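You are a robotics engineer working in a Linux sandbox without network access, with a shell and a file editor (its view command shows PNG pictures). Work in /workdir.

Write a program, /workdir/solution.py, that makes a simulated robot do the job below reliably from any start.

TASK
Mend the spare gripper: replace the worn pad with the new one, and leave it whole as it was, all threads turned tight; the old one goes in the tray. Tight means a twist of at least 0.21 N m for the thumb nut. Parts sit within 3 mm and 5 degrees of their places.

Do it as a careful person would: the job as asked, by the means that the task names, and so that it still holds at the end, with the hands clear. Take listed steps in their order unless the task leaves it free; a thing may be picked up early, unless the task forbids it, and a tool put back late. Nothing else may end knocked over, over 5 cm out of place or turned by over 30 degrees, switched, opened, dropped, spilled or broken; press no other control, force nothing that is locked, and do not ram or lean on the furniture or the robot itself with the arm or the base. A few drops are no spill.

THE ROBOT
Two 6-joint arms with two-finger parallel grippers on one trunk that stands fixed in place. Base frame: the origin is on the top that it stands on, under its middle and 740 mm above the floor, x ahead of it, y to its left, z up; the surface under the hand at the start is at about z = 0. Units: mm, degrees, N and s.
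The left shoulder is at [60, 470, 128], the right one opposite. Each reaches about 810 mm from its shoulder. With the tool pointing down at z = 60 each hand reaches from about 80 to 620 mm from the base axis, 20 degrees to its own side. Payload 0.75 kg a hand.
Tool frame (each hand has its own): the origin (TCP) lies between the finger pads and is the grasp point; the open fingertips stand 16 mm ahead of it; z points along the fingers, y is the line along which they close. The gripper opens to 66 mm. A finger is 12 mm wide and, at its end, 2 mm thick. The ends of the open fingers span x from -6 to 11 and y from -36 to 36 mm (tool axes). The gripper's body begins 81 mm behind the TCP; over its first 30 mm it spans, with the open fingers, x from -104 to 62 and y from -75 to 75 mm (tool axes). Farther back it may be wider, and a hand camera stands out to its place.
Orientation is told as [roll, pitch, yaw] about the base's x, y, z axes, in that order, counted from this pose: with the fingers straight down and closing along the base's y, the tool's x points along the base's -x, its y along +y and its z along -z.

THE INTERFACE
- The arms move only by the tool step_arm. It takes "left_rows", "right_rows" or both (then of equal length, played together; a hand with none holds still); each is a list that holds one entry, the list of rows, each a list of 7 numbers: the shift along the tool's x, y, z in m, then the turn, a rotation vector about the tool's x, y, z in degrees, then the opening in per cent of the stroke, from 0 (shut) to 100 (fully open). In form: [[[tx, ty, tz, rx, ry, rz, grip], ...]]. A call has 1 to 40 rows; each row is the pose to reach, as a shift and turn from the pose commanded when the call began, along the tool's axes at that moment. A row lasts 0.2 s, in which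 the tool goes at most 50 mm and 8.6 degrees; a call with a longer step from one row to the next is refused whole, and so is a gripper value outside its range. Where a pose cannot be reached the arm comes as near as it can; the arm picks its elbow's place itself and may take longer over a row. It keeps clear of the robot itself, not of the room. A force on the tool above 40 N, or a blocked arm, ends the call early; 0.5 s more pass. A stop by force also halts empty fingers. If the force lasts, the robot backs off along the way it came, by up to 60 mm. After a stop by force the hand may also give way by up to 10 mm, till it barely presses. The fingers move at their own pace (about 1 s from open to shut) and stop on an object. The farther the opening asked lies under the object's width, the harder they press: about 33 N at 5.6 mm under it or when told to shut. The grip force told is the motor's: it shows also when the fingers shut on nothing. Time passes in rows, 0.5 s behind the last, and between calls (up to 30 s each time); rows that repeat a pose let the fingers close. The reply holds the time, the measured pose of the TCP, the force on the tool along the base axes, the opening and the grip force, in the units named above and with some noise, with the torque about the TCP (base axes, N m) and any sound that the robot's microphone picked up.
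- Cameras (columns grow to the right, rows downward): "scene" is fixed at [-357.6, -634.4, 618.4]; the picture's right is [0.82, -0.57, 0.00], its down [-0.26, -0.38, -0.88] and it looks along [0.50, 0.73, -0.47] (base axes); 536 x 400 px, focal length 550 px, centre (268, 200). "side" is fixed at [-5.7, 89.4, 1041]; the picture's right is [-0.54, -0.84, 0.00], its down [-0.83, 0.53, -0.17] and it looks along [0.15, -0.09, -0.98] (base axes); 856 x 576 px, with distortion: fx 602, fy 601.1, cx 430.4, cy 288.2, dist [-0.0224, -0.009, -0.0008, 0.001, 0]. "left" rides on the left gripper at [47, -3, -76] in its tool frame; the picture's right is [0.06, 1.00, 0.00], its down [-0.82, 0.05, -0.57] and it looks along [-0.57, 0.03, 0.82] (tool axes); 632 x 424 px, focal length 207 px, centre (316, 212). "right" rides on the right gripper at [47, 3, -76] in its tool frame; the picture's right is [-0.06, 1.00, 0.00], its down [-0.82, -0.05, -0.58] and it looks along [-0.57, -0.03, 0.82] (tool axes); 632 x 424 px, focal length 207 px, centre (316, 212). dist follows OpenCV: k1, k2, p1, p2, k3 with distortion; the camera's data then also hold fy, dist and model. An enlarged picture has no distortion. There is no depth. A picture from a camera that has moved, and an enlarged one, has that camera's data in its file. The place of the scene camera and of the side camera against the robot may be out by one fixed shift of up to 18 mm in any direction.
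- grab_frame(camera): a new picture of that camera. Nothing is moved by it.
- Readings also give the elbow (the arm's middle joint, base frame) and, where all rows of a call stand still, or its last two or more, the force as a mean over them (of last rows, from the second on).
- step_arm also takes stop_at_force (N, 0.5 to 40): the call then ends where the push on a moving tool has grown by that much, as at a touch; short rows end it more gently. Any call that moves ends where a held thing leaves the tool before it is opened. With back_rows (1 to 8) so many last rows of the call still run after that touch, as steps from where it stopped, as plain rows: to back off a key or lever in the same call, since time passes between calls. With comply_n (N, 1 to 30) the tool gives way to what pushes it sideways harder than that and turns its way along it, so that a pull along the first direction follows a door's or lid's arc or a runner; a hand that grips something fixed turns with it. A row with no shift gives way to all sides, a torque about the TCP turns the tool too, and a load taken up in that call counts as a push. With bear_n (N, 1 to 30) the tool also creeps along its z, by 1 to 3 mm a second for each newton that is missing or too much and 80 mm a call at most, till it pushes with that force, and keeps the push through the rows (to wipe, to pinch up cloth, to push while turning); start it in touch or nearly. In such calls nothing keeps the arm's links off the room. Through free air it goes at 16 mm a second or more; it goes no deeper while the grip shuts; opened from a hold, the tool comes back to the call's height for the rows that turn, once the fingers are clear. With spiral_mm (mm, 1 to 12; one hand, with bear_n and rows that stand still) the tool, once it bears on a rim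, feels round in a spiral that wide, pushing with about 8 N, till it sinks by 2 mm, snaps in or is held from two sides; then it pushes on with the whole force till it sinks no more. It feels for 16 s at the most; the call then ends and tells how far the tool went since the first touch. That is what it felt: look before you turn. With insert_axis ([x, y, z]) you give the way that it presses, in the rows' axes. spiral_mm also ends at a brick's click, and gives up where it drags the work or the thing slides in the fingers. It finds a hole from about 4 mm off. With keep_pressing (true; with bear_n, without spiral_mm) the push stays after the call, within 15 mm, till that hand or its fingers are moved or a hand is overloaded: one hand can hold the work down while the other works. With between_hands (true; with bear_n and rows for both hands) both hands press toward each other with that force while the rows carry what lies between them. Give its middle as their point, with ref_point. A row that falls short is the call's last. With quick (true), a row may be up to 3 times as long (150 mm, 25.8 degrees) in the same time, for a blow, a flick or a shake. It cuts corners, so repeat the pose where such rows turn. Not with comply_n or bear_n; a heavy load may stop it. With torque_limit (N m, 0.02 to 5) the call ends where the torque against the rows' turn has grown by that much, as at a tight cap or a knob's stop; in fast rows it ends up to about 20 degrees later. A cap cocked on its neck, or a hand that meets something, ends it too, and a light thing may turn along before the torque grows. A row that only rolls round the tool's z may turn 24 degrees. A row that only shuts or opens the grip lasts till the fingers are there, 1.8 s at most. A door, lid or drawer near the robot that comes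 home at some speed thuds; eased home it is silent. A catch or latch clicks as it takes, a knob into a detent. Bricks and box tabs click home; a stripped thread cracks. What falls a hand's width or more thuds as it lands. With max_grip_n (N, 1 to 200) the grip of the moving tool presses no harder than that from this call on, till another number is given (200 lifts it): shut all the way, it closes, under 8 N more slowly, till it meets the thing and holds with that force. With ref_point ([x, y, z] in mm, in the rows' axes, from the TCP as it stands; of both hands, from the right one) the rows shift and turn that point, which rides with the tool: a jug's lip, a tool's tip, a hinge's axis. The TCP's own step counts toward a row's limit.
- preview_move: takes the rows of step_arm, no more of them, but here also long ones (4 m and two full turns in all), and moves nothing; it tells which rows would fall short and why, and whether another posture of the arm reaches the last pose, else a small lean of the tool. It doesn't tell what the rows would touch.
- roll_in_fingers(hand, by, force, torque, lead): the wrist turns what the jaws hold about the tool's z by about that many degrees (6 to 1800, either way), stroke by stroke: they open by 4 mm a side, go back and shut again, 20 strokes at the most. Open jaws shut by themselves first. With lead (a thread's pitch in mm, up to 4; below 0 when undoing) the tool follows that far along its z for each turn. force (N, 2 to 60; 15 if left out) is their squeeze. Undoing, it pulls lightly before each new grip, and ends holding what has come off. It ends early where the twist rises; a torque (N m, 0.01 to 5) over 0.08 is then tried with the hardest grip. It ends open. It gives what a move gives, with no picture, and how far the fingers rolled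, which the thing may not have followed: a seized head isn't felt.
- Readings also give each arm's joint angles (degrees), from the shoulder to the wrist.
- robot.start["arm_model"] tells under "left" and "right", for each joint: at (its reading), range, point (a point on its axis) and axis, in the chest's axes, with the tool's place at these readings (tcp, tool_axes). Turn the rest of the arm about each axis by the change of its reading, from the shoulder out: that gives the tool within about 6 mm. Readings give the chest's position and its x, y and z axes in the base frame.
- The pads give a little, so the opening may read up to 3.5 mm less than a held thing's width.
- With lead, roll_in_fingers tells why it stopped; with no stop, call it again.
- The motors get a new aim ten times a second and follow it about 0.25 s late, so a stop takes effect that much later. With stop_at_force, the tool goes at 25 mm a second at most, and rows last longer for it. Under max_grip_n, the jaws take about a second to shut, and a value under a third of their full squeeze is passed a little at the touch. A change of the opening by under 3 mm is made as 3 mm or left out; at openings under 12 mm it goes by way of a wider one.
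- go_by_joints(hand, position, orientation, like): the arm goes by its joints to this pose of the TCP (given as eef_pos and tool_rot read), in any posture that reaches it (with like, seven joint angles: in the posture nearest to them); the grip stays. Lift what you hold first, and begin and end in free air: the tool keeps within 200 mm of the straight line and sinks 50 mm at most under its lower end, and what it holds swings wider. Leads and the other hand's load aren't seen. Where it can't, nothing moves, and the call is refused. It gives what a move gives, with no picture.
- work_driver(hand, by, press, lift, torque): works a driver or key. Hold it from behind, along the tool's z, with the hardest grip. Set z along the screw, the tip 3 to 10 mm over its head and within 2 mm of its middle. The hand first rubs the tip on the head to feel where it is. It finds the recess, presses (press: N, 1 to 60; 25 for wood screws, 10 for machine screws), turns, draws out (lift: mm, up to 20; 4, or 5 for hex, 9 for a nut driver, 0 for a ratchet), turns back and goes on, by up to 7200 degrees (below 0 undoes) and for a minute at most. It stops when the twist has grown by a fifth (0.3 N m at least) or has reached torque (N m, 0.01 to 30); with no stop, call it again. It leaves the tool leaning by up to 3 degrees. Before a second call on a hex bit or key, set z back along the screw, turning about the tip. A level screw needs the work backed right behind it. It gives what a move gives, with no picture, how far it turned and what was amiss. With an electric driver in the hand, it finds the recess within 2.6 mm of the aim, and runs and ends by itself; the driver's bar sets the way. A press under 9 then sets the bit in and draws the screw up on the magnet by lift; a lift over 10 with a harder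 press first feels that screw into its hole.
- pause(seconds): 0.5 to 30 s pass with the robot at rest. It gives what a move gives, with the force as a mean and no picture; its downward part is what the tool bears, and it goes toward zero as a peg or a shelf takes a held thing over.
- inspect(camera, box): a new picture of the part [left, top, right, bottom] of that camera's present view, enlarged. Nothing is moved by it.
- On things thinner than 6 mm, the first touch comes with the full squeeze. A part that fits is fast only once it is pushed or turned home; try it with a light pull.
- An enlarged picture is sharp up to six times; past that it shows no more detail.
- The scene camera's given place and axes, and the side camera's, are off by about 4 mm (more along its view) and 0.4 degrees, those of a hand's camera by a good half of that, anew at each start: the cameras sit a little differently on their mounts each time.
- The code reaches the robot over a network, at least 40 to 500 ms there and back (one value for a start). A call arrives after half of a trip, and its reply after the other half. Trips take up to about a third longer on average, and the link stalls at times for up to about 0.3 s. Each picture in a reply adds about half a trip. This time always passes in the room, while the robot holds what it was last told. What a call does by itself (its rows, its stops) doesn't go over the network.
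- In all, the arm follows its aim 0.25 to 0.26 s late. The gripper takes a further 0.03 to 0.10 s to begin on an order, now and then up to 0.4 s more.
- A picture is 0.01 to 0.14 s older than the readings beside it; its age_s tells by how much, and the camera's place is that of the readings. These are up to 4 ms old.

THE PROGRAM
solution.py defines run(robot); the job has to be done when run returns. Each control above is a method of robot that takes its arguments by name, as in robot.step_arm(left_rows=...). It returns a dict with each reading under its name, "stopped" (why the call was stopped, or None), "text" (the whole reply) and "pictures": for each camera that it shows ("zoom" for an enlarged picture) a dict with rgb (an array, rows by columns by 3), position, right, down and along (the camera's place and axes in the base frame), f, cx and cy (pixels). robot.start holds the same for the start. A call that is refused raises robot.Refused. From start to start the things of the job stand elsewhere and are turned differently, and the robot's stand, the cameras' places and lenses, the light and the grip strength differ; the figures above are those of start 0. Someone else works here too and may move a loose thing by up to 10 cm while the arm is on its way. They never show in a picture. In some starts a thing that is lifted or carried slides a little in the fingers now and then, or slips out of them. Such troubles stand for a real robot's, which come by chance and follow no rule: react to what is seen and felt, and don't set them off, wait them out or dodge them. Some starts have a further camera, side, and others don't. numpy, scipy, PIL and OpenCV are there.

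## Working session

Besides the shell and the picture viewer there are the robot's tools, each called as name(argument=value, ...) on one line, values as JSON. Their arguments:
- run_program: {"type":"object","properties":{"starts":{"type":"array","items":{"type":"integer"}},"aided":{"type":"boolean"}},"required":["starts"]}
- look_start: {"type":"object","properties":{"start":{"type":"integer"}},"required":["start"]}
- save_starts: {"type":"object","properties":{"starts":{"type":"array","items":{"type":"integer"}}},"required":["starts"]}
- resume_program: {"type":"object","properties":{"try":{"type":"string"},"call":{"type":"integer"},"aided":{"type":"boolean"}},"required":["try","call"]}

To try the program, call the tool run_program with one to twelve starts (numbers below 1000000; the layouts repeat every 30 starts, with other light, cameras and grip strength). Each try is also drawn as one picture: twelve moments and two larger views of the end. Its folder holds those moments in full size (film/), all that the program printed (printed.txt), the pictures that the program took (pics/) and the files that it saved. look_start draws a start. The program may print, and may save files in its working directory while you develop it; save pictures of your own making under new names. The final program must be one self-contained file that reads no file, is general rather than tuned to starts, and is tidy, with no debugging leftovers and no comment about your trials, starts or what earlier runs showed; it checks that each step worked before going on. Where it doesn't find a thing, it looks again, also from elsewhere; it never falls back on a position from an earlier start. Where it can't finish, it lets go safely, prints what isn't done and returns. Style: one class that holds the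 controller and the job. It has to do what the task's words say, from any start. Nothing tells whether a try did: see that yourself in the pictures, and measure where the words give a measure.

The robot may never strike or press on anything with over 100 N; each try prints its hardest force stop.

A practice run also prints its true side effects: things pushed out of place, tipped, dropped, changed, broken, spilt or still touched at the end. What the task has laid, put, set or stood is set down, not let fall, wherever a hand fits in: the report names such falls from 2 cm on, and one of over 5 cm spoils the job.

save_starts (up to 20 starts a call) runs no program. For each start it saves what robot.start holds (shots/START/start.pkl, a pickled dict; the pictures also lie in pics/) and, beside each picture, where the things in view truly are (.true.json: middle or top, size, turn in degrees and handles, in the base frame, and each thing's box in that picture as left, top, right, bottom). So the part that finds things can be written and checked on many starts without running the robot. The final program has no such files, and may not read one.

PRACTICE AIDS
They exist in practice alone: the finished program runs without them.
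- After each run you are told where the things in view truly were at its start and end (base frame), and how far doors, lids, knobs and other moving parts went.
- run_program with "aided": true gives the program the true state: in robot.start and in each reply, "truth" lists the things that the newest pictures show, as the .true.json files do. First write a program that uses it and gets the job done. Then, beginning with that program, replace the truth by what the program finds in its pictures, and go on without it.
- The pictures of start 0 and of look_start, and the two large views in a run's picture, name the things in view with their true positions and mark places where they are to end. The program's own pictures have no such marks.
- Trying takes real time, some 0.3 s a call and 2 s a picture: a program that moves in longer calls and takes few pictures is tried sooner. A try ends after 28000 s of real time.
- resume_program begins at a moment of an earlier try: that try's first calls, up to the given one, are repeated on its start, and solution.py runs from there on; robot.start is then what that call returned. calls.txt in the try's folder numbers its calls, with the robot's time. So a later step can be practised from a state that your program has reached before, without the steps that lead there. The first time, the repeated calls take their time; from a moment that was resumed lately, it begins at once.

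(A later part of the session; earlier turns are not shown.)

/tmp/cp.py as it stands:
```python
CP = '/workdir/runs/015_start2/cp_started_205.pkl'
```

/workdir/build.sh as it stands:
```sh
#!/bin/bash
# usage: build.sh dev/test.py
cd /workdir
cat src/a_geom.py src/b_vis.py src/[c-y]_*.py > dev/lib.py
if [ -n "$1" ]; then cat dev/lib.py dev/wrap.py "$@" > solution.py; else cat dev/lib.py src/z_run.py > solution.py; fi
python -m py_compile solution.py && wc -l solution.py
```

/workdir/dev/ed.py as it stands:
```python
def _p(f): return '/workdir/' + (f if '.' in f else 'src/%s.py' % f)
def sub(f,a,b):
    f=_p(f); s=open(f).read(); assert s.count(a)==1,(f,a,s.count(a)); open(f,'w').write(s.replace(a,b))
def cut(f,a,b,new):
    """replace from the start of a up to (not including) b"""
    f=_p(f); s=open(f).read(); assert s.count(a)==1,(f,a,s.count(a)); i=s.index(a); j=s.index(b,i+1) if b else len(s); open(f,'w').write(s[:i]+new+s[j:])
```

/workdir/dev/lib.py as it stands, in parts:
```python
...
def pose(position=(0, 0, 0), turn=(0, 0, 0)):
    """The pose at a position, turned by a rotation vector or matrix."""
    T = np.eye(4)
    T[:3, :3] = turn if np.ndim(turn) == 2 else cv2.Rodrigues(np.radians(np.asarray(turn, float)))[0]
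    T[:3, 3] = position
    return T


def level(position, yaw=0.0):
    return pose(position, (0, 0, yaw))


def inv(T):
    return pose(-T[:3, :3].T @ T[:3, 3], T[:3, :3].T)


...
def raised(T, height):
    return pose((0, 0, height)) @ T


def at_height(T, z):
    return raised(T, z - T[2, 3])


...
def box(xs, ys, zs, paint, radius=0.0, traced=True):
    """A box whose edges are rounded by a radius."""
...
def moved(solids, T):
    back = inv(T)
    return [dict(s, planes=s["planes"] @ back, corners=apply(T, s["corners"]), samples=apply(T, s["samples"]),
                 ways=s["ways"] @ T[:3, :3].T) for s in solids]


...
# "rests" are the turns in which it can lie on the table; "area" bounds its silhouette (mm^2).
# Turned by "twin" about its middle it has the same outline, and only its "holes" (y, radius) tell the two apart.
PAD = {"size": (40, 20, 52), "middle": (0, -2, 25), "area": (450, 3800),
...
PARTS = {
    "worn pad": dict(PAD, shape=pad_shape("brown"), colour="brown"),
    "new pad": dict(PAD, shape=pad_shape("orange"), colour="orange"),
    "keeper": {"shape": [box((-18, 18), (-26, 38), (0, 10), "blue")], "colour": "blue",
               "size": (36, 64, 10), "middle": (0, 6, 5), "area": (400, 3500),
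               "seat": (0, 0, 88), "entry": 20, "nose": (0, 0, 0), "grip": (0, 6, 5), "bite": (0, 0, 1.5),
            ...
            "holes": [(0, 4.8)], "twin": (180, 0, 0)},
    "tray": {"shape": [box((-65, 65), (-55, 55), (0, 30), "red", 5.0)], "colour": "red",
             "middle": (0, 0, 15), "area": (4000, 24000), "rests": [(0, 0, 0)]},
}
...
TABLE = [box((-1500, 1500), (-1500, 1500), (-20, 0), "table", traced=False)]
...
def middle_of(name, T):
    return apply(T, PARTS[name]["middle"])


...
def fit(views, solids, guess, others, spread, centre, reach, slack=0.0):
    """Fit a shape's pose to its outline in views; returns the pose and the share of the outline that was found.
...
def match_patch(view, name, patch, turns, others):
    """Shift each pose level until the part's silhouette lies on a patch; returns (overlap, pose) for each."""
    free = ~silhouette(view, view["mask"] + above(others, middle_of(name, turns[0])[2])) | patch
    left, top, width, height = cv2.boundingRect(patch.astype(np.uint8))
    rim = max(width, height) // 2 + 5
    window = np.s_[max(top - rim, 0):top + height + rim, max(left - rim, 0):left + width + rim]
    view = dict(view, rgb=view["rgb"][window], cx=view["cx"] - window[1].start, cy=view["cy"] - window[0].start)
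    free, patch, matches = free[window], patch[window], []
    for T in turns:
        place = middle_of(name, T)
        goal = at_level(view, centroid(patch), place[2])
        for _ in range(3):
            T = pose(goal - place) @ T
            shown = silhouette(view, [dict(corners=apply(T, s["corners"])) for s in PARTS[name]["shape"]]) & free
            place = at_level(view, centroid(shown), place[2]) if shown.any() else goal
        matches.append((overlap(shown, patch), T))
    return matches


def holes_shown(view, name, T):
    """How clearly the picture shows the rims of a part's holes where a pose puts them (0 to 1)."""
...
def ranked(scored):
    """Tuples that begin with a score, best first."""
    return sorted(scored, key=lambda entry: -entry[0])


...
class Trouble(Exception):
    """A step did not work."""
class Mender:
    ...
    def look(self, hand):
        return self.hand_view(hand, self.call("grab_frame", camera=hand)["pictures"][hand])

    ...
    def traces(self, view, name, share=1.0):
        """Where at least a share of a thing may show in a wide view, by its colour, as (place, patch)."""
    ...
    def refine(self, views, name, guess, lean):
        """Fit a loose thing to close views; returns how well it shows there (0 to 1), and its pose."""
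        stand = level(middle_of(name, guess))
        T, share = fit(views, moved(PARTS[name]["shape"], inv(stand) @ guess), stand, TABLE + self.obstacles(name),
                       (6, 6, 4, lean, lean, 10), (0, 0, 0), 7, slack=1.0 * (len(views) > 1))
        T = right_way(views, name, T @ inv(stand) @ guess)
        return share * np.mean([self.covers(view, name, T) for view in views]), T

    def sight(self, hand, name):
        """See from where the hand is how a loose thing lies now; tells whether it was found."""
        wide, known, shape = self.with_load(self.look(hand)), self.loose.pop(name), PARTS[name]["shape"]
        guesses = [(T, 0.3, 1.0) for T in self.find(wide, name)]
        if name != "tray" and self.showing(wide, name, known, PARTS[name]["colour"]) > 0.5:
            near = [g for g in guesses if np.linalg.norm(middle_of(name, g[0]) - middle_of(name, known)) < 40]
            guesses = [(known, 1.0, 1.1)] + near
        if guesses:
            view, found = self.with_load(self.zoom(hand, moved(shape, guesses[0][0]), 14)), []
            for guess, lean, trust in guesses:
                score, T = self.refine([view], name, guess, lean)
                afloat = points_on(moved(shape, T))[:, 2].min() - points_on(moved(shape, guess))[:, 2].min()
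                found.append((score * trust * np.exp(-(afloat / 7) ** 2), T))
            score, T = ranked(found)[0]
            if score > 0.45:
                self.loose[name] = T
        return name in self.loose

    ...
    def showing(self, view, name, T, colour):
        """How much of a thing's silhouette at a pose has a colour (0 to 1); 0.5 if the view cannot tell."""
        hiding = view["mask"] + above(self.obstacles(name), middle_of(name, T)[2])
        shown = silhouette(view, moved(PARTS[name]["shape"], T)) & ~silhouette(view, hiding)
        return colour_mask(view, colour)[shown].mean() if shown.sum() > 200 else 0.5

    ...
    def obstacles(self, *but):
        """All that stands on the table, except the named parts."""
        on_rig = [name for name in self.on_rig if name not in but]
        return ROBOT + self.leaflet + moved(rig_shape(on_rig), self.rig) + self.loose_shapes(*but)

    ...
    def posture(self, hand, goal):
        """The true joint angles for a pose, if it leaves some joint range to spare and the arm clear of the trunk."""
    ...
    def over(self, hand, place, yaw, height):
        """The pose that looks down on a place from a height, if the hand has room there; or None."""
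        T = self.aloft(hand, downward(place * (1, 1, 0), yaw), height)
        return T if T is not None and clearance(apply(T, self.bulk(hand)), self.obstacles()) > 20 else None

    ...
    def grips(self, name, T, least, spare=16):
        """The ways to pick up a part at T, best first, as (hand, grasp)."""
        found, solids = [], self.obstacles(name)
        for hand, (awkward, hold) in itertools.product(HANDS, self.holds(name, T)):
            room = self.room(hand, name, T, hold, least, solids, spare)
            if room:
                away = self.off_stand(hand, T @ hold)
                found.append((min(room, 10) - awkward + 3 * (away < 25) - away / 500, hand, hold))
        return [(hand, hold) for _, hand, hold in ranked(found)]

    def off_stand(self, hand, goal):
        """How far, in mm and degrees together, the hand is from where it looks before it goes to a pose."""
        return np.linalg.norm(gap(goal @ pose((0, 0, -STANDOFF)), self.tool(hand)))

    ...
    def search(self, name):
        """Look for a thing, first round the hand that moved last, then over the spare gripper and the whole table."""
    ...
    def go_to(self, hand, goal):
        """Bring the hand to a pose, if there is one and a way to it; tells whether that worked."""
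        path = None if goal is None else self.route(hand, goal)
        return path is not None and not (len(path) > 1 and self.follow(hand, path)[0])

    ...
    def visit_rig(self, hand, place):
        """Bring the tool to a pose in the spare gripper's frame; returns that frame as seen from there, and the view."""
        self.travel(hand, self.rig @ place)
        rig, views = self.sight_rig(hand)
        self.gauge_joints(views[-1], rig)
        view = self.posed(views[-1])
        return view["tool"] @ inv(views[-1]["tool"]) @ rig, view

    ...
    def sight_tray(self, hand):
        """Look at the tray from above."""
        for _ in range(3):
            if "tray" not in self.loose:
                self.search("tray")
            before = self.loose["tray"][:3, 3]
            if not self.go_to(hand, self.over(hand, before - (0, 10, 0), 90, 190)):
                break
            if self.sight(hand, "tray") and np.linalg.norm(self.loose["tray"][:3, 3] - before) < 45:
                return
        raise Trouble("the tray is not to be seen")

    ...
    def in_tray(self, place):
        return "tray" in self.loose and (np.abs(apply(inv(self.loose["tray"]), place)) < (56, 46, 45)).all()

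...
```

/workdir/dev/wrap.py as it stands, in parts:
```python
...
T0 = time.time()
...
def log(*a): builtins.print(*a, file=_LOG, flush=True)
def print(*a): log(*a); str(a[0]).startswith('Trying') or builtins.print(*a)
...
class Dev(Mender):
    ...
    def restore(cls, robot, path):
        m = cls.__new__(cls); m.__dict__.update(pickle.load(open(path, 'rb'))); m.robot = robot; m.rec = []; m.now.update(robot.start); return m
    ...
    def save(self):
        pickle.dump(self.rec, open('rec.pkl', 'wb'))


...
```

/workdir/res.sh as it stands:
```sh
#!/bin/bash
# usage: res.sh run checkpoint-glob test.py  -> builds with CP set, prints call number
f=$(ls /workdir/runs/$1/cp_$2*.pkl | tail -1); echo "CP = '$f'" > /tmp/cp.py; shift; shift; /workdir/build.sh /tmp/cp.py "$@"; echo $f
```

```bash
cd /workdir/dev && cp -r ../src src_v5 && cat > /tmp/e.py <<'E'
from ed import *
sub('a_geom','''    "tray": {"shape": [box((-65, 65), (-55, 55), (0, 30), "red", 5.0)], "colour": "red",
             "middle": (0, 0, 15), "area": (4000, 24000), "rests": [(0, 0, 0)]},''',
'''    "tray": {"shape": [box((-65, 65), (-55, 55), (0, 30), "red", 2.0)], "colour": "red",
             "middle": (0, 0, 15), "area": (4000, 24000), "rests": [(0, 0, 0)], "doubt": 3},''')
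sub('a_geom','''# Turned by "twin" about''','''# A large thing's rough place is "doubt" times less sure than that of a small one.
# Turned by "twin" about''')
sub('d_see','''        stand = level(middle_of(name, guess))
        T, share = fit(views, moved(PARTS[name]["shape"], inv(stand) @ guess), stand, TABLE + self.obstacles(name),
                       (6, 6, 4, lean, lean, 10), (0, 0, 0), 7, slack=1.0 * (len(views) > 1))
''','''        stand, doubt = level(middle_of(name, guess)), PARTS[name].get("doubt", 1)
        T, share = fit(views, moved(PARTS[name]["shape"], inv(stand) @ guess), stand, TABLE + self.obstacles(name),
                       (6 * doubt, 6 * doubt, 4, lean, lean, 10), (0, 0, 0), 7 * doubt, slack=1.0 * (len(views) > 1))
''')
sub('d_see','''                found.append((score * trust * np.exp(-(afloat / 7) ** 2), T))
''','''                found.append((score * trust * np.exp(-(afloat / 7 / PARTS[name].get("doubt", 1)) ** 2), T))
''')
sub('f_job','''        for _ in range(3):
            if "tray" not in self.loose:
                self.search("tray")
            before = self.loose["tray"][:3, 3]
            if not self.go_to(hand, self.over(hand, before - (0, 10, 0), 90, 190)):
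                break
            if self.sight(hand, "tray") and np.linalg.norm(self.loose["tray"][:3, 3] - before) < 45:
                return
''','''        for back, yaw in ((10, 90), (35, 90), (-25, -90), (10, 90)):
            if "tray" not in self.loose:
                self.search("tray")
            before = self.loose["tray"][:3, 3]
            if self.go_to(hand, self.over(hand, before - (0, back, 0), yaw, 190)) and self.sight(hand, "tray"):
                if np.linalg.norm(self.loose["tray"][:3, 3] - before) < 45:
                    return
''')
sub('e_plan','''                away = self.off_stand(hand, T @ hold)
                found.append((min(room, 10) - awkward + 3 * (away < 25) - away / 500, hand, hold))
        return [(hand, hold) for _, hand, hold in ranked(found)]
''','''                away, awkward = self.off_stand(hand, T @ hold), awkward + self.stretch(hand, name, hold) / 2
                found.append((min(room, 10) - awkward + 3 * (away < 25) - away / 500, hand, hold))
        return [(hand, hold) for _, hand, hold in ranked(found)]

    def stretch(self, hand, name, hold):
        """By how many degrees the elbow is too straight for fine work when a grasp has a part above its seat."""
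        angles = self.posture(hand, raised(self.rig @ pose(PARTS[name]["seat"]) @ hold, 30))
        return 0 if angles is None or name == "worn pad" else max(42 - angles[2], 0)
''')
sub('f_job','''"""Bring the tool to a pose in the spare gripper's frame; returns that frame as seen from there, and the view."""''',
'''"""Bring the tool to a pose in the spare gripper's frame; returns that frame as seen now, and the view."""''')
E
PYTHONPATH=. python /tmp/e.py && cd .. && cat > dev/t_tray.py <<'E'
def run(robot):
    m = Dev.restore(robot, CP)
    try:
        h = 'right'
        for k in range(2):
            m.sight_tray(h)
            log('tray', m.loose['tray'][:3, 3])
        m.loose['tray'] = pose((12, -14, 0)) @ m.loose['tray']
        for back, yaw in ((35, 90), (-25, -90)):
            b = m.loose['tray'][:3, 3]
            ok = m.go_to(h, m.over(h, b - (0, back, 0), yaw, 190)); log('go', ok)
            m.sight(h, 'tray')
            log('traces', [(p, m.in_tray(p)) for p, _ in m.traces(m.look(h), 'worn pad', 0.5)])
    finally: m.save()
E
./res.sh 026_start31 s08 dev/t_tray.py; head -3 runs/026_start31/calls.txt
```

```text
1935 solution.py
/workdir/runs/026_start31/cp_s08_111.pkl
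1 3.2 s step_arm
2 5.7 s step_arm
3 6.8 s step_arm
```

resume_program(try="026_start31", call=111, aided=true)

```text
start 31: the program crashed; ended at 222 s after 9 calls; force stops 0; side effects: grip pad worn is still touched; picture: runs/027_start31/film.png
truly, at the start (base frame, mm): finger pad middle [270.0, 24.0, 88.0], turned 90.0 degrees; pad keeper middle [270.0, 62.0, 93.0], turned 90.0 degrees; new pad middle [155.0, 40.0, 26.0], turned -143.0 degrees; pad keeper middle [270.0, -122.0, 93.0], turned -90.0 degrees; thumb nut middle [270.0, 68.0, 107.0], turned -90.0 degrees; thumb nut middle [270.0, -128.0, 107.0], turned -90.0 degrees; worn pad middle [270.0, -84.0, 88.0], turned -90.0 degrees; scrap tray top [287.0, -290.0, 4.0], turned -88.0 degrees; tray middle [287.0, -290.0, 15.0], turned -88.0 degrees; leaflet middle [551.0, -60.0, 133.0], turned -95.0 degrees
truly, at the end (base frame, mm): finger pad middle [270.0, 24.0, 88.0], turned 90.0 degrees; pad keeper middle [270.0, 62.0, 93.0], turned 90.0 degrees; new pad middle [155.0, 40.0, 26.0], turned -143.0 degrees; pad keeper middle [138.0, -222.0, 5.0], turned 180.0 degrees; thumb nut middle [270.0, 68.0, 107.0], turned -90.0 degrees; thumb nut middle [205.0, -186.0, 9.0], turned 5.0 degrees; worn pad middle [297.0, -349.0, 167.0], turned -90.0 degrees; scrap tray top [287.0, -290.0, 4.0], turned -88.0 degrees; tray middle [287.0, -290.0, 15.0], turned -88.0 degrees; leaflet middle [551.0, -60.0, 133.0], turned -95.0 degrees
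Traceback (most recent call last):
  File "solution.py", line 1931, in run
    b = m.loose['tray'][:3, 3]
        ~~~~~~~^^^^^^^^
KeyError: 'tray'
```

```bash
cd /workdir && cat runs/027_start31/log.txt | cut -c1-200; cat > /tmp/mont.py <<'E'
import cv2, numpy as np, sys, glob
d=sys.argv[1]; fs=[d+'/fit%03d.jpg'%int(k) for k in sys.argv[2:]] or sorted(glob.glob(d+'/fit*.jpg'))
ims=[cv2.resize(cv2.imread(f)[:, :632],(632,424)) for f in fs]
if len(ims)%2: ims.append(0*ims[0])
cv2.imwrite('/tmp/a.png',np.vstack([np.hstack(ims[i:i+2]) for i in range(0,len(ims),2)]))
E
python /tmp/mont.py runs/027_start31
```

```text
  fit 1 share 0.93 moved [-0.78  6.62  0.96 -0.01  0.    1.68] at [ 285.63 -289.25   15.96] yaw 1.7 tilt 0.0
  fit refine 0.91
  sight right tray (array([ 285.63, -289.25,    0.96]), 'yaw 91.7 tilt 0.0')
     truth tray [287.0, -290.0, 15.0] -88.0 0 mine-true [-1.37  0.75  0.96] yaw 89.7 tilt 0.0
tray [ 285.63 -289.25    0.96]
  fit 2 share 0.94 moved [-2.09  6.26 -4.35 -0.    0.    1.69] at [ 284.36 -289.58   10.65] yaw 1.7 tilt 0.0
  fit refine 0.91
  sight right tray (array([ 284.35, -289.58,   -4.35]), 'yaw 91.7 tilt 0.0')
     truth tray [287.0, -290.0, 15.0] -88.0 0 mine-true [-2.64  0.42 -4.35] yaw 89.7 tilt 0.0
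tray [ 284.35 -289.58   -4.35]
go True
  sight right tray None
traces []
```

View /tmp/a.png

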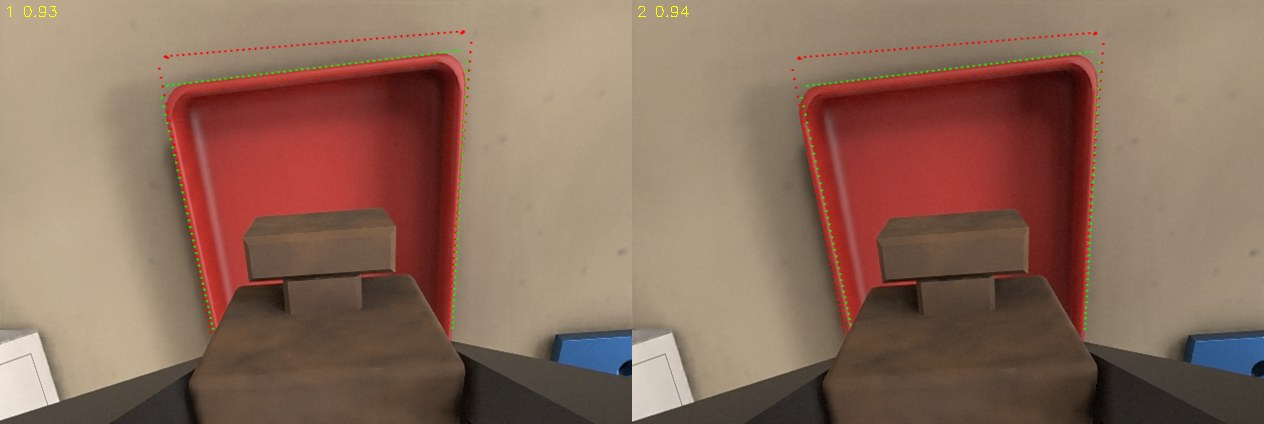

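```bash
cd /workdir && ls runs/027_start31/pics | tail; python - <<'E'
import cv2,glob,numpy as np
fs=sorted(glob.glob('/workdir/runs/027_start31/pics/*right.png'))
print(fs)
ims=[cv2.imread(f) for f in fs[-4:]]
cv2.imwrite('/tmp/a.png',np.vstack([np.hstack(ims[:2]),np.hstack(ims[2:4])]) if len(ims)==4 else np.hstack(ims))
E
```

```text
141_zoom.json
141_zoom.png
143_right.json
143_right.png
144_zoom.json
144_zoom.png
146_right.json
146_right.png
147_right.json
147_right.png
['/workdir/runs/027_start31/pics/140_right.png', '/workdir/runs/027_start31/pics/143_right.png', '/workdir/runs/027_start31/pics/146_right.png', '/workdir/runs/027_start31/pics/147_right.png']
```

View /tmp/a.png

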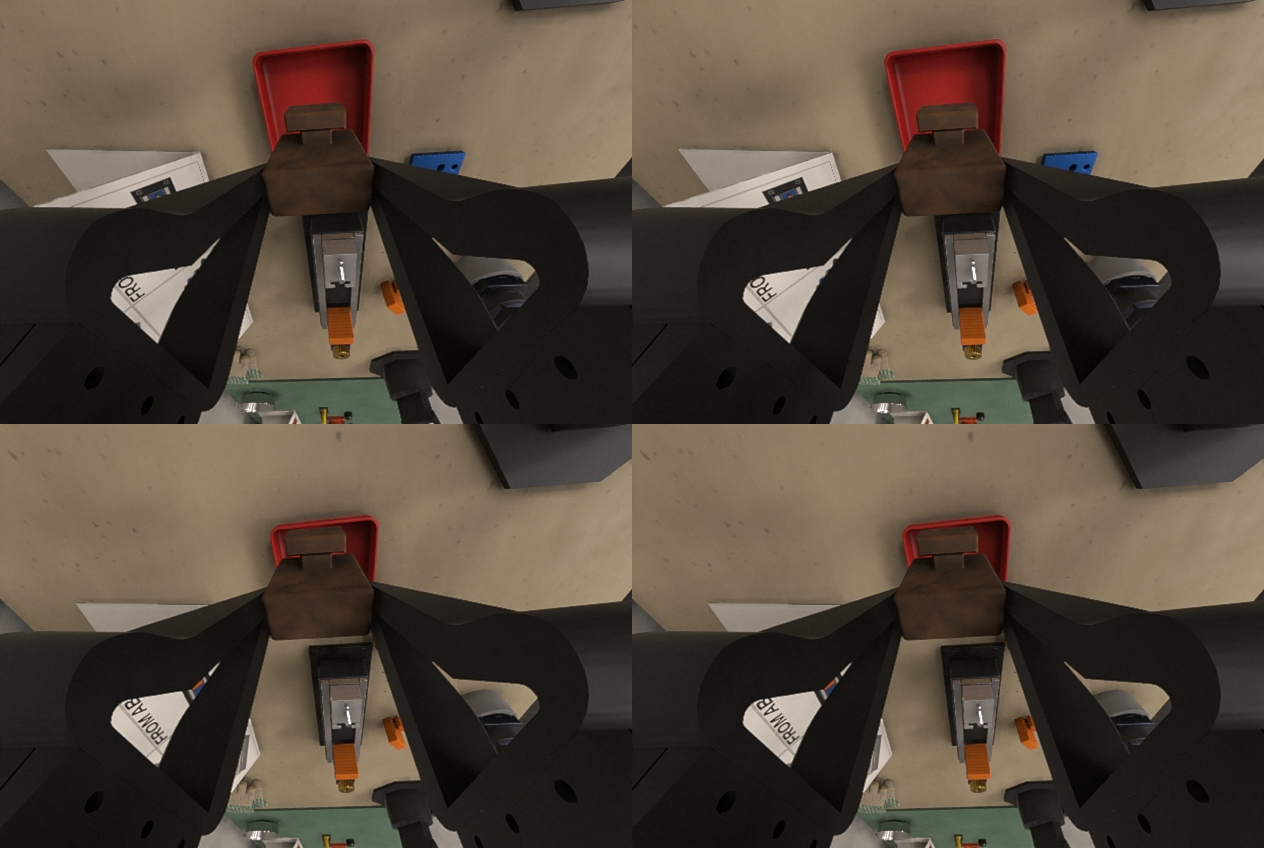

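```bash
cd /workdir/dev && cat > /tmp/e.py <<'E'
from ed import *
sub('d_see','''        if name != "tray" and self.showing(wide, name, known, PARTS[name]["colour"]) > 0.5:
''','''        if name == "tray":
            guesses.append((at_height(known, 0), 0.3, 1.0))
        elif self.showing(wide, name, known, PARTS[name]["colour"]) > 0.5:
''')
cut('f_job','''        for back, yaw in ((10, 90), (35, 90)''','''        raise Trouble("the tray is not to be seen")''','''        for y, yaw, height in ((-5, 90, 190), (10, 90, 240), (5, -90, 190), (-5, 90, 190)):
            if "tray" not in self.loose:
                self.search("tray")
            before = self.loose["tray"][:3, 3]
            if self.go_to(hand, self.over(hand, before + (0, y, 0), yaw, height)) and self.sight(hand, "tray"):
                if np.linalg.norm(self.loose["tray"][:3, 3] - before) < 45:
                    return
''')
E
PYTHONPATH=. python /tmp/e.py && cd .. && cat > dev/t_tray.py <<'E'
def run(robot):
    m = Dev.restore(robot, CP)
    try:
        h = 'right'
        m.sight_tray(h); T0 = m.loose['tray']
        for d in ((0, 0, 0), (12, -14, 0), (-20, 20, 0), (0, 40, 0), (60, 0, 0)):
          for y, yaw, height in ((-5, 90, 190), (10, 90, 240), (5, -90, 190)):
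            m.loose['tray'] = pose(d) @ T0
            b = m.loose['tray'][:3, 3]
            ok = m.go_to(h, m.over(h, b + (0, y, 0), yaw, height)); log('go', d, y, yaw, height, ok)
            m.sight(h, 'tray')
    finally: m.save()
E
./res.sh 026_start31 s08 dev/t_tray.py
```

```text
1935 solution.py
/workdir/runs/026_start31/cp_s08_111.pkl
```

resume_program(try="026_start31", call=111, aided=true)

```text
start 31: the program ran to its end; ended at 317 s after 57 calls; force stops 0; side effects: grip pad worn is still touched; picture: runs/028_start31/film.png
truly, at the start (base frame, mm): finger pad middle [270.0, 24.0, 88.0], turned 90.0 degrees; pad keeper middle [270.0, 62.0, 93.0], turned 90.0 degrees; new pad middle [155.0, 40.0, 26.0], turned -143.0 degrees; pad keeper middle [270.0, -122.0, 93.0], turned -90.0 degrees; thumb nut middle [270.0, 68.0, 107.0], turned -90.0 degrees; thumb nut middle [270.0, -128.0, 107.0], turned -90.0 degrees; worn pad middle [270.0, -84.0, 88.0], turned -90.0 degrees; scrap tray top [287.0, -290.0, 4.0], turned -88.0 degrees; tray middle [287.0, -290.0, 15.0], turned -88.0 degrees; leaflet middle [551.0, -60.0, 133.0], turned -95.0 degrees
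truly, at the end (base frame, mm): finger pad middle [270.0, 24.0, 88.0], turned 90.0 degrees; pad keeper middle [270.0, 62.0, 93.0], turned 90.0 degrees; new pad middle [155.0, 40.0, 26.0], turned -143.0 degrees; pad keeper middle [138.0, -222.0, 5.0], turned 180.0 degrees; thumb nut middle [270.0, 68.0, 107.0], turned -90.0 degrees; thumb nut middle [205.0, -186.0, 9.0], turned 5.0 degrees; worn pad middle [346.0, -275.0, 159.0], turned 90.0 degrees; scrap tray top [287.0, -290.0, 4.0], turned -88.0 degrees; tray middle [287.0, -290.0, 15.0], turned -88.0 degrees; leaflet middle [551.0, -60.0, 133.0], turned -95.0 degrees
```

```bash
cd /workdir && grep -E "^go|refine|truth|None" runs/028_start31/log.txt | cut -c1-150
```

```text
  fit refine 0.86
  fit refine 0.86
     truth tray [287.0, -290.0, 15.0] -88.0 0 mine-true [-1.27  1.03  1.18] yaw 89.7 tilt 0.0
go (0, 0, 0) -5 90 190 True
  fit refine 0.85
  fit refine 0.85
     truth tray [287.0, -290.0, 15.0] -88.0 0 mine-true [-1.23  0.74  0.89] yaw 89.7 tilt 0.0
go (0, 0, 0) 10 90 240 True
  fit refine 0.91
  fit refine 0.91
     truth tray [287.0, -290.0, 15.0] -88.0 0 mine-true [-1.68  1.03  0.96] yaw 89.7 tilt 0.0
go (0, 0, 0) 5 -90 190 True
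  fit refine 0.87
  fit refine 0.87
     truth tray [287.0, -290.0, 15.0] -88.0 0 mine-true [-2.26  0.73 -4.28] yaw 89.7 tilt 0.0
go (12, -14, 0) -5 90 190 True
  fit refine 0.85
  fit refine 0.38
     truth tray [287.0, -290.0, 15.0] -88.0 0 mine-true [-1.25  0.64  0.58] yaw 89.8 tilt 0.2
go (12, -14, 0) 10 90 240 True
  fit refine 0.89
  fit refine 0.45
     truth tray [287.0, -290.0, 15.0] -88.0 0 mine-true [-1.4   1.03  1.14] yaw 89.7 tilt 0.0
go (12, -14, 0) 5 -90 190 True
  fit refine 0.51
  fit refine 0.86
     truth tray [287.0, -290.0, 15.0] -88.0 0 mine-true [-0.6   0.55 -1.74] yaw 89.8 tilt 0.0
go (-20, 20, 0) -5 90 190 True
  fit refine 0.70
  fit refine 0.46
     truth tray [287.0, -290.0, 15.0] -88.0 0 mine-true [  0.52 -14.5   -2.05] yaw 89.7 tilt 0.0
go (-20, 20, 0) 10 90 240 True
  fit refine 0.79
  fit refine 0.46
     truth tray [287.0, -290.0, 15.0] -88.0 0 mine-true [-0.02 -6.05 -2.36] yaw 89.7 tilt 0.0
go (-20, 20, 0) 5 -90 190 True
  fit refine 0.86
  fit refine 0.39
     truth tray [287.0, -290.0, 15.0] -88.0 0 mine-true [-1.99  0.24 -4.14] yaw 89.6 tilt 0.1
go (0, 40, 0) -5 90 190 True
  fit refine 0.81
  fit refine 0.33
     truth tray [287.0, -290.0, 15.0] -88.0 0 mine-true [-0.39 -0.26 -1.68] yaw 89.7 tilt 0.0
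go (0, 40, 0) 10 90 240 True
  fit refine 0.89
  fit refine 0.37
     truth tray [287.0, -290.0, 15.0] -88.0 0 mine-true [-0.54  1.6  -2.25] yaw 89.7 tilt 0.0
go (0, 40, 0) 5 -90 190 True
  fit refine 0.16
  sight right tray None
go (60, 0, 0) -5 90 190 True
  fit refine 0.88
  fit refine 0.07
     truth tray [287.0, -290.0, 15.0] -88.0 0 mine-true [-1.65  0.56  0.27] yaw 89.7 tilt 0.1
go (60, 0, 0) 10 90 240 True
  fit refine 0.90
  fit refine 0.07
     truth tray [287.0, -290.0, 15.0] -88.0 0 mine-true [-1.59  0.65  0.46] yaw 89.6 tilt 0.1
go (60, 0, 0) 5 -90 190 True
  fit refine 0.71
  fit refine 0.08
     truth tray [287.0, -290.0, 15.0] -88.0 0 mine-true [-2.01  0.59 -2.65] yaw 89.7 tilt 0.0
```

```bash
cd /workdir && ./build.sh && awk 'length>120' solution.py | wc -l; python -m pyflakes solution.py 2>/dev/null | head
```

```text
1786 solution.py
0
```

run_program(starts=[42,43,44,45,46,47,48,49,50,51,52,53])

```text
start 42: the program ran to its end; ended at 601 s after 345 calls; force stops 0; side effects: none; picture: runs/029_start42/film.png
truly, at the start (base frame, mm): finger pad middle [270.0, 124.0, 88.0], turned 90.0 degrees; pad keeper middle [270.0, 162.0, 93.0], turned 90.0 degrees; new pad middle [140.0, 55.0, 26.0], turned 31.0 degrees; pad keeper middle [270.0, -22.0, 93.0], turned -90.0 degrees; thumb nut middle [270.0, 168.0, 107.0], turned -90.0 degrees; thumb nut middle [270.0, -28.0, 107.0], turned -90.0 degrees; worn pad middle [270.0, 16.0, 88.0], turned -90.0 degrees; scrap tray top [279.0, -213.0, 4.0], turned -107.0 degrees; leaflet middle [496.0, -54.0, 133.0], turned -86.0 degrees; tray middle [279.0, -213.0, 15.0], turned -107.0 degrees
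truly, at the end (base frame, mm): finger pad middle [270.0, 124.0, 88.0], turned 90.0 degrees; pad keeper middle [270.0, 162.0, 93.0], turned 90.0 degrees; new pad middle [270.0, 15.0, 88.0], turned -90.0 degrees; pad keeper middle [270.0, -23.0, 93.0], turned -90.0 degrees; thumb nut middle [270.0, 168.0, 107.0], turned -90.0 degrees; thumb nut middle [270.0, -28.0, 107.0], turned -111.0 degrees; worn pad middle [282.0, -212.0, 30.0], turned -17.0 degrees; scrap tray top [279.0, -213.0, 4.0], turned -107.0 degrees; tray middle [279.0, -213.0, 15.0], turned -107.0 degrees
The new pad is in, the nut is tight and the worn pad is in the tray.

start 43: the program ran to its end; ended at 3209 s after 1151 calls; force stops 0; side effects: none; picture: runs/029_start43/film.png
truly, at the start (base frame, mm): finger pad middle [270.0, 124.0, 88.0], turned 90.0 degrees; pad keeper middle [270.0, 162.0, 93.0], turned 90.0 degrees; new pad middle [108.0, 55.0, 26.0], turned -121.0 degrees; pad keeper middle [270.0, -22.0, 93.0], turned -90.0 degrees; thumb nut middle [270.0, 168.0, 107.0], turned -90.0 degrees; thumb nut middle [270.0, -28.0, 107.0], turned -90.0 degrees; worn pad middle [270.0, 16.0, 88.0], turned -90.0 degrees; scrap tray top [236.0, -203.0, 4.0], turned -60.0 degrees; leaflet middle [511.0, -21.0, 133.0], turned -93.0 degrees; tray middle [236.0, -203.0, 15.0], turned -60.0 degrees
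truly, at the end (base frame, mm): finger pad middle [270.0, 124.0, 88.0], turned 90.0 degrees; pad keeper middle [270.0, 162.0, 93.0], turned 90.0 degrees; new pad middle [270.0, 16.0, 88.0], turned -89.0 degrees; pad keeper middle [140.0, -41.0, 18.0], turned -90.0 degrees; thumb nut middle [270.0, 168.0, 107.0], turned -90.0 degrees; thumb nut middle [142.0, -117.0, 9.0], turned -165.0 degrees; worn pad middle [239.0, -198.0, 30.0], turned 30.0 degrees; scrap tray top [236.0, -203.0, 4.0], turned -60.0 degrees; tray middle [236.0, -203.0, 15.0], turned -60.0 degrees
Trying again: the fingers did not close on the keeper.
Stopped, because too many steps were needed. Not done: the keeper is not on the jaw; the nut is not on the jaw; the nut has not been tightened.

start 44: the program ran to its end; ended at 554 s after 330 calls; force stops 0; side effects: none; picture: runs/029_start44/film.png
truly, at the start (base frame, mm): finger pad middle [220.0, 124.0, 88.0], turned 90.0 degrees; pad keeper middle [220.0, 162.0, 93.0], turned 90.0 degrees; new pad middle [260.0, 379.0, 26.0], turned 164.0 degrees; pad keeper middle [220.0, -22.0, 93.0], turned -90.0 degrees; thumb nut middle [220.0, 168.0, 107.0], turned -90.0 degrees; thumb nut middle [220.0, -28.0, 107.0], turned -90.0 degrees; worn pad middle [220.0, 16.0, 88.0], turned -90.0 degrees; scrap tray top [139.0, -194.0, 4.0], turned -65.0 degrees; leaflet middle [464.0, 77.0, 133.0], turned -82.0 degrees; tray middle [139.0, -194.0, 15.0], turned -65.0 degrees
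truly, at the end (base frame, mm): finger pad middle [220.0, 124.0, 88.0], turned 90.0 degrees; pad keeper middle [220.0, 162.0, 93.0], turned 90.0 degrees; new pad middle [220.0, 15.0, 88.0], turned -90.0 degrees; pad keeper middle [220.0, -22.0, 93.0], turned -90.0 degrees; thumb nut middle [220.0, 168.0, 107.0], turned -90.0 degrees; thumb nut middle [220.0, -28.0, 107.0], turned -57.0 degrees; worn pad middle [146.0, -192.0, 30.0], turned 25.0 degrees; scrap tray top [139.0, -194.0, 4.0], turned -65.0 degrees; tray middle [139.0, -194.0, 15.0], turned -65.0 degrees; leaflet middle [464.0, 77.0, 133.0], turned -82.0 degrees
The new pad is in, the nut is tight and the worn pad is in the tray.

start 45: the program ran to its end; ended at 603 s after 357 calls; force stops 0; side effects: none; picture: runs/029_start45/film.png
truly, at the start (base frame, mm): finger pad middle [270.0, 124.0, 88.0], turned 90.0 degrees; pad keeper middle [270.0, 162.0, 93.0], turned 90.0 degrees; new pad middle [147.0, 136.0, 26.0], turned -134.0 degrees; pad keeper middle [270.0, -22.0, 93.0], turned -90.0 degrees; thumb nut middle [270.0, 168.0, 107.0], turned -90.0 degrees; thumb nut middle [270.0, -28.0, 107.0], turned -90.0 degrees; worn pad middle [270.0, 16.0, 88.0], turned -90.0 degrees; scrap tray top [155.0, -194.0, 4.0], turned -119.0 degrees; tray middle [155.0, -194.0, 15.0], turned -119.0 degrees; leaflet middle [572.0, 40.0, 133.0], turned -79.0 degrees; work gloves middle [602.0, 509.0, 13.0], turned -102.0 degrees
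truly, at the end (base frame, mm): finger pad middle [270.0, 124.0, 88.0], turned 90.0 degrees; pad keeper middle [270.0, 162.0, 93.0], turned 90.0 degrees; new pad middle [270.0, 15.0, 88.0], turned -90.0 degrees; pad keeper middle [270.0, -22.0, 93.0], turned -90.0 degrees; thumb nut middle [270.0, 168.0, 107.0], turned -90.0 degrees; thumb nut middle [270.0, -28.0, 107.0], turned 126.0 degrees; worn pad middle [159.0, -197.0, 30.0], turned -30.0 degrees; scrap tray top [155.0, -194.0, 4.0], turned -119.0 degrees; tray middle [155.0, -194.0, 15.0], turned -119.0 degrees
The new pad is in, the nut is tight and the worn pad is in the tray.

start 46: the program ran to its end; ended at 543 s after 308 calls; force stops 0; side effects: none; picture: runs/029_start46/film.png
truly, at the start (base frame, mm): finger pad middle [270.0, 74.0, 88.0], turned 90.0 degrees; pad keeper middle [270.0, 112.0, 93.0], turned 90.0 degrees; new pad middle [215.0, 257.0, 26.0], turned 124.0 degrees; pad keeper middle [270.0, -72.0, 93.0], turned -90.0 degrees; thumb nut middle [270.0, 118.0, 107.0], turned -90.0 degrees; thumb nut middle [270.0, -78.0, 107.0], turned -90.0 degrees; worn pad middle [270.0, -34.0, 88.0], turned -90.0 degrees; scrap tray top [265.0, -289.0, 4.0], turned -72.0 degrees; tray middle [265.0, -289.0, 15.0], turned -72.0 degrees; leaflet middle [572.0, -35.0, 133.0], turned -94.0 degrees
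truly, at the end (base frame, mm): finger pad middle [270.0, 74.0, 88.0], turned 90.0 degrees; pad keeper middle [270.0, 112.0, 93.0], turned 90.0 degrees; new pad middle [270.0, -35.0, 88.0], turned -90.0 degrees; pad keeper middle [270.0, -72.0, 93.0], turned -90.0 degrees; thumb nut middle [270.0, 118.0, 107.0], turned -90.0 degrees; thumb nut middle [270.0, -78.0, 107.0], turned -117.0 degrees; worn pad middle [270.0, -286.0, 30.0], turned 18.0 degrees; scrap tray top [265.0, -289.0, 4.0], turned -72.0 degrees; tray middle [265.0, -289.0, 15.0], turned -72.0 degrees
The new pad is in, the nut is tight and the worn pad is in the tray.

start 47: the program ran to its end; ended at 643 s after 318 calls; force stops 0; side effects: none; picture: runs/029_start47/film.png
truly, at the start (base frame, mm): finger pad middle [270.0, 124.0, 88.0], turned 90.0 degrees; pad keeper middle [270.0, 162.0, 93.0], turned 90.0 degrees; new pad middle [351.0, 5.0, 26.0], turned 169.0 degrees; pad keeper middle [270.0, -22.0, 93.0], turned -90.0 degrees; thumb nut middle [270.0, 168.0, 107.0], turned -90.0 degrees; thumb nut middle [270.0, -28.0, 107.0], turned -90.0 degrees; worn pad middle [270.0, 16.0, 88.0], turned -90.0 degrees; scrap tray top [163.0, -220.0, 4.0], turned -104.0 degrees; leaflet middle [501.0, 7.0, 133.0], turned -89.0 degrees; tray middle [163.0, -220.0, 15.0], turned -104.0 degrees
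truly, at the end (base frame, mm): finger pad middle [270.0, 124.0, 88.0], turned 90.0 degrees; pad keeper middle [270.0, 162.0, 93.0], turned 90.0 degrees; new pad middle [270.0, 16.0, 88.0], turned -90.0 degrees; pad keeper middle [270.0, -22.0, 93.0], turned -90.0 degrees; thumb nut middle [270.0, 168.0, 107.0], turned -90.0 degrees; thumb nut middle [270.0, -28.0, 107.0], turned -154.0 degrees; worn pad middle [168.0, -223.0, 30.0], turned -14.0 degrees; scrap tray top [163.0, -220.0, 4.0], turned -104.0 degrees; tray middle [163.0, -220.0, 15.0], turned -104.0 degrees
The new pad is in, the nut is tight and the worn pad is in the tray.

start 48: the program ran to its end; ended at 728 s after 322 calls; force stops 0; side effects: none; picture: runs/029_start48/film.png
truly, at the start (base frame, mm): finger pad middle [320.0, 124.0, 88.0], turned 90.0 degrees; pad keeper middle [320.0, 162.0, 93.0], turned 90.0 degrees; new pad middle [417.0, 67.0, 26.0], turned 180.0 degrees; pad keeper middle [320.0, -22.0, 93.0], turned -90.0 degrees; thumb nut middle [320.0, 168.0, 107.0], turned -90.0 degrees; thumb nut middle [320.0, -28.0, 107.0], turned -90.0 degrees; worn pad middle [320.0, 16.0, 88.0], turned -90.0 degrees; scrap tray top [278.0, -216.0, 4.0], turned -126.0 degrees; tray middle [278.0, -216.0, 15.0], turned -126.0 degrees; leaflet middle [637.0, 96.0, 133.0], turned -86.0 degrees
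truly, at the end (base frame, mm): finger pad middle [320.0, 124.0, 88.0], turned 90.0 degrees; pad keeper middle [320.0, 162.0, 93.0], turned 90.0 degrees; new pad middle [320.0, 15.0, 88.0], turned -90.0 degrees; pad keeper middle [320.0, -22.0, 93.0], turned -90.0 degrees; thumb nut middle [320.0, 168.0, 107.0], turned -90.0 degrees; thumb nut middle [320.0, -28.0, 107.0], turned -61.0 degrees; worn pad middle [273.0, -213.0, 30.0], turned 144.0 degrees; scrap tray top [278.0, -216.0, 4.0], turned -126.0 degrees; tray middle [278.0, -216.0, 15.0], turned -126.0 degrees
The new pad is in, the nut is tight and the worn pad is in the tray.

start 49: the program ran to its end; ended at 602 s after 325 calls; force stops 0; side effects: none; picture: runs/029_start49/film.png
truly, at the start (base frame, mm): finger pad middle [170.0, 74.0, 88.0], turned 90.0 degrees; pad keeper middle [170.0, 112.0, 93.0], turned 90.0 degrees; new pad middle [70.0, 147.0, 26.0], turned 55.0 degrees; pad keeper middle [170.0, -72.0, 93.0], turned -90.0 degrees; thumb nut middle [170.0, 118.0, 107.0], turned -90.0 degrees; thumb nut middle [170.0, -78.0, 107.0], turned -90.0 degrees; worn pad middle [170.0, -34.0, 88.0], turned -90.0 degrees; scrap tray top [228.0, -249.0, 4.0], turned -97.0 degrees; leaflet middle [478.0, -67.0, 133.0], turned -84.0 degrees; tray middle [228.0, -249.0, 15.0], turned -97.0 degrees; work gloves middle [502.0, 459.0, 13.0], turned -102.0 degrees
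truly, at the end (base frame, mm): finger pad middle [170.0, 74.0, 88.0], turned 90.0 degrees; pad keeper middle [170.0, 112.0, 93.0], turned 90.0 degrees; new pad middle [170.0, -35.0, 88.0], turned -90.0 degrees; pad keeper middle [170.0, -72.0, 93.0], turned -90.0 degrees; thumb nut middle [170.0, 118.0, 107.0], turned -90.0 degrees; thumb nut middle [170.0, -78.0, 107.0], turned -52.0 degrees; worn pad middle [230.0, -247.0, 30.0], turned -6.0 degrees; scrap tray top [228.0, -249.0, 4.0], turned -97.0 degrees; tray middle [228.0, -249.0, 15.0], turned -97.0 degrees; work gloves middle [502.0, 459.0, 13.0], turned -102.0 degrees; leaflet middle [478.0, -67.0, 133.0], turned -84.0 degrees
Trying again: the keeper has slipped out of the fingers.
The new pad is in, the nut is tight and the worn pad is in the tray.

start 50: the program ran to its end; ended at 555 s after 316 calls; force stops 0; side effects: none; picture: runs/029_start50/film.png
truly, at the start (base frame, mm): finger pad middle [270.0, 124.0, 88.0], turned 90.0 degrees; pad keeper middle [270.0, 162.0, 93.0], turned 90.0 degrees; new pad middle [184.0, 48.0, 26.0], turned -61.0 degrees; pad keeper middle [270.0, -22.0, 93.0], turned -90.0 degrees; thumb nut middle [270.0, 168.0, 107.0], turned -90.0 degrees; thumb nut middle [270.0, -28.0, 107.0], turned -90.0 degrees; worn pad middle [270.0, 16.0, 88.0], turned -90.0 degrees; scrap tray top [335.0, -215.0, 4.0], turned -81.0 degrees; tray middle [335.0, -215.0, 15.0], turned -81.0 degrees; leaflet middle [565.0, 114.0, 133.0], turned -78.0 degrees
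truly, at the end (base frame, mm): finger pad middle [270.0, 124.0, 88.0], turned 90.0 degrees; pad keeper middle [270.0, 162.0, 93.0], turned 90.0 degrees; new pad middle [270.0, 15.0, 88.0], turned -90.0 degrees; pad keeper middle [270.0, -22.0, 93.0], turned -90.0 degrees; thumb nut middle [270.0, 168.0, 107.0], turned -90.0 degrees; thumb nut middle [270.0, -28.0, 107.0], turned -59.0 degrees; worn pad middle [340.0, -214.0, 30.0], turned 9.0 degrees; scrap tray top [335.0, -215.0, 4.0], turned -81.0 degrees; tray middle [335.0, -215.0, 15.0], turned -81.0 degrees
The new pad is in, the nut is tight and the worn pad is in the tray.

start 51: the program ran to its end; ended at 585 s after 318 calls; force stops 0; side effects: none; picture: runs/029_start51/film.png
truly, at the start (base frame, mm): finger pad middle [270.0, 74.0, 88.0], turned 90.0 degrees; pad keeper middle [270.0, 112.0, 93.0], turned 90.0 degrees; new pad middle [125.0, 282.0, 26.0], turned 20.0 degrees; pad keeper middle [270.0, -72.0, 93.0], turned -90.0 degrees; thumb nut middle [270.0, 118.0, 107.0], turned -90.0 degrees; thumb nut middle [270.0, -78.0, 107.0], turned -90.0 degrees; worn pad middle [270.0, -34.0, 88.0], turned -90.0 degrees; scrap tray top [268.0, -224.0, 4.0], turned -88.0 degrees; leaflet middle [457.0, -12.0, 133.0], turned -86.0 degrees; tray middle [268.0, -224.0, 15.0], turned -88.0 degrees
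truly, at the end (base frame, mm): finger pad middle [270.0, 74.0, 88.0], turned 90.0 degrees; pad keeper middle [270.0, 112.0, 93.0], turned 90.0 degrees; new pad middle [270.0, -35.0, 88.0], turned -90.0 degrees; pad keeper middle [270.0, -72.0, 93.0], turned -90.0 degrees; thumb nut middle [270.0, 118.0, 107.0], turned -90.0 degrees; thumb nut middle [270.0, -78.0, 107.0], turned -66.0 degrees; worn pad middle [273.0, -222.0, 30.0], turned 3.0 degrees; scrap tray top [268.0, -224.0, 4.0], turned -88.0 degrees; tray middle [268.0, -224.0, 15.0], turned -88.0 degrees
The new pad is in, the nut is tight and the worn pad is in the tray.

start 52: the program ran to its end; ended at 510 s after 289 calls; force stops 0; side effects: none; picture: runs/029_start52/film.png
truly, at the start (base frame, mm): finger pad middle [220.0, 74.0, 88.0], turned 90.0 degrees; pad keeper middle [220.0, 112.0, 93.0], turned 90.0 degrees; new pad middle [274.0, 224.0, 26.0], turned -124.0 degrees; pad keeper middle [220.0, -72.0, 93.0], turned -90.0 degrees; thumb nut middle [220.0, 118.0, 107.0], turned -90.0 degrees; thumb nut middle [220.0, -78.0, 107.0], turned -90.0 degrees; worn pad middle [220.0, -34.0, 88.0], turned -90.0 degrees; scrap tray top [223.0, -275.0, 4.0], turned -72.0 degrees; leaflet middle [466.0, -45.0, 133.0], turned -78.0 degrees; tray middle [223.0, -275.0, 15.0], turned -72.0 degrees
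truly, at the end (base frame, mm): finger pad middle [220.0, 74.0, 88.0], turned 90.0 degrees; pad keeper middle [220.0, 112.0, 93.0], turned 90.0 degrees; new pad middle [220.0, -34.0, 88.0], turned -90.0 degrees; pad keeper middle [220.0, -72.0, 93.0], turned -90.0 degrees; thumb nut middle [220.0, 118.0, 107.0], turned -90.0 degrees; thumb nut middle [220.0, -78.0, 107.0], turned -52.0 degrees; worn pad middle [229.0, -273.0, 30.0], turned 19.0 degrees; scrap tray top [223.0, -275.0, 4.0], turned -72.0 degrees; tray middle [223.0, -275.0, 15.0], turned -72.0 degrees
The new pad is in, the nut is tight and the worn pad is in the tray.

start 53: the program ran to its end; ended at 948 s after 442 calls; force stops 0; side effects: none; picture: runs/029_start53/film.png
truly, at the start (base frame, mm): finger pad middle [220.0, 74.0, 88.0], turned 90.0 degrees; pad keeper middle [220.0, 112.0, 93.0], turned 90.0 degrees; new pad middle [254.0, 256.0, 26.0], turned 156.0 degrees; pad keeper middle [220.0, -72.0, 93.0], turned -90.0 degrees; thumb nut middle [220.0, 118.0, 107.0], turned -90.0 degrees; thumb nut middle [220.0, -78.0, 107.0], turned -90.0 degrees; worn pad middle [220.0, -34.0, 88.0], turned -90.0 degrees; scrap tray top [256.0, -242.0, 4.0], turned -112.0 degrees; leaflet middle [493.0, -7.0, 133.0], turned -105.0 degrees; tray middle [256.0, -242.0, 15.0], turned -112.0 degrees
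truly, at the end (base frame, mm): finger pad middle [220.0, 74.0, 88.0], turned 90.0 degrees; pad keeper middle [220.0, 112.0, 93.0], turned 90.0 degrees; new pad middle [220.0, -34.0, 88.0], turned -89.0 degrees; pad keeper middle [220.0, -72.0, 93.0], turned -90.0 degrees; thumb nut middle [220.0, 118.0, 107.0], turned -90.0 degrees; thumb nut middle [220.0, -78.0, 107.0], turned -180.0 degrees; worn pad middle [259.0, -244.0, 30.0], turned -22.0 degrees; scrap tray top [256.0, -242.0, 4.0], turned -112.0 degrees; tray middle [256.0, -242.0, 15.0], turned -112.0 degrees
Trying again: the nut has slipped out of the fingers.
Trying again: the keeper has slipped out of the fingers.
Trying again: the nut has slipped out of the fingers.
The new pad is in, the nut is tight and the worn pad is in the tray.
```

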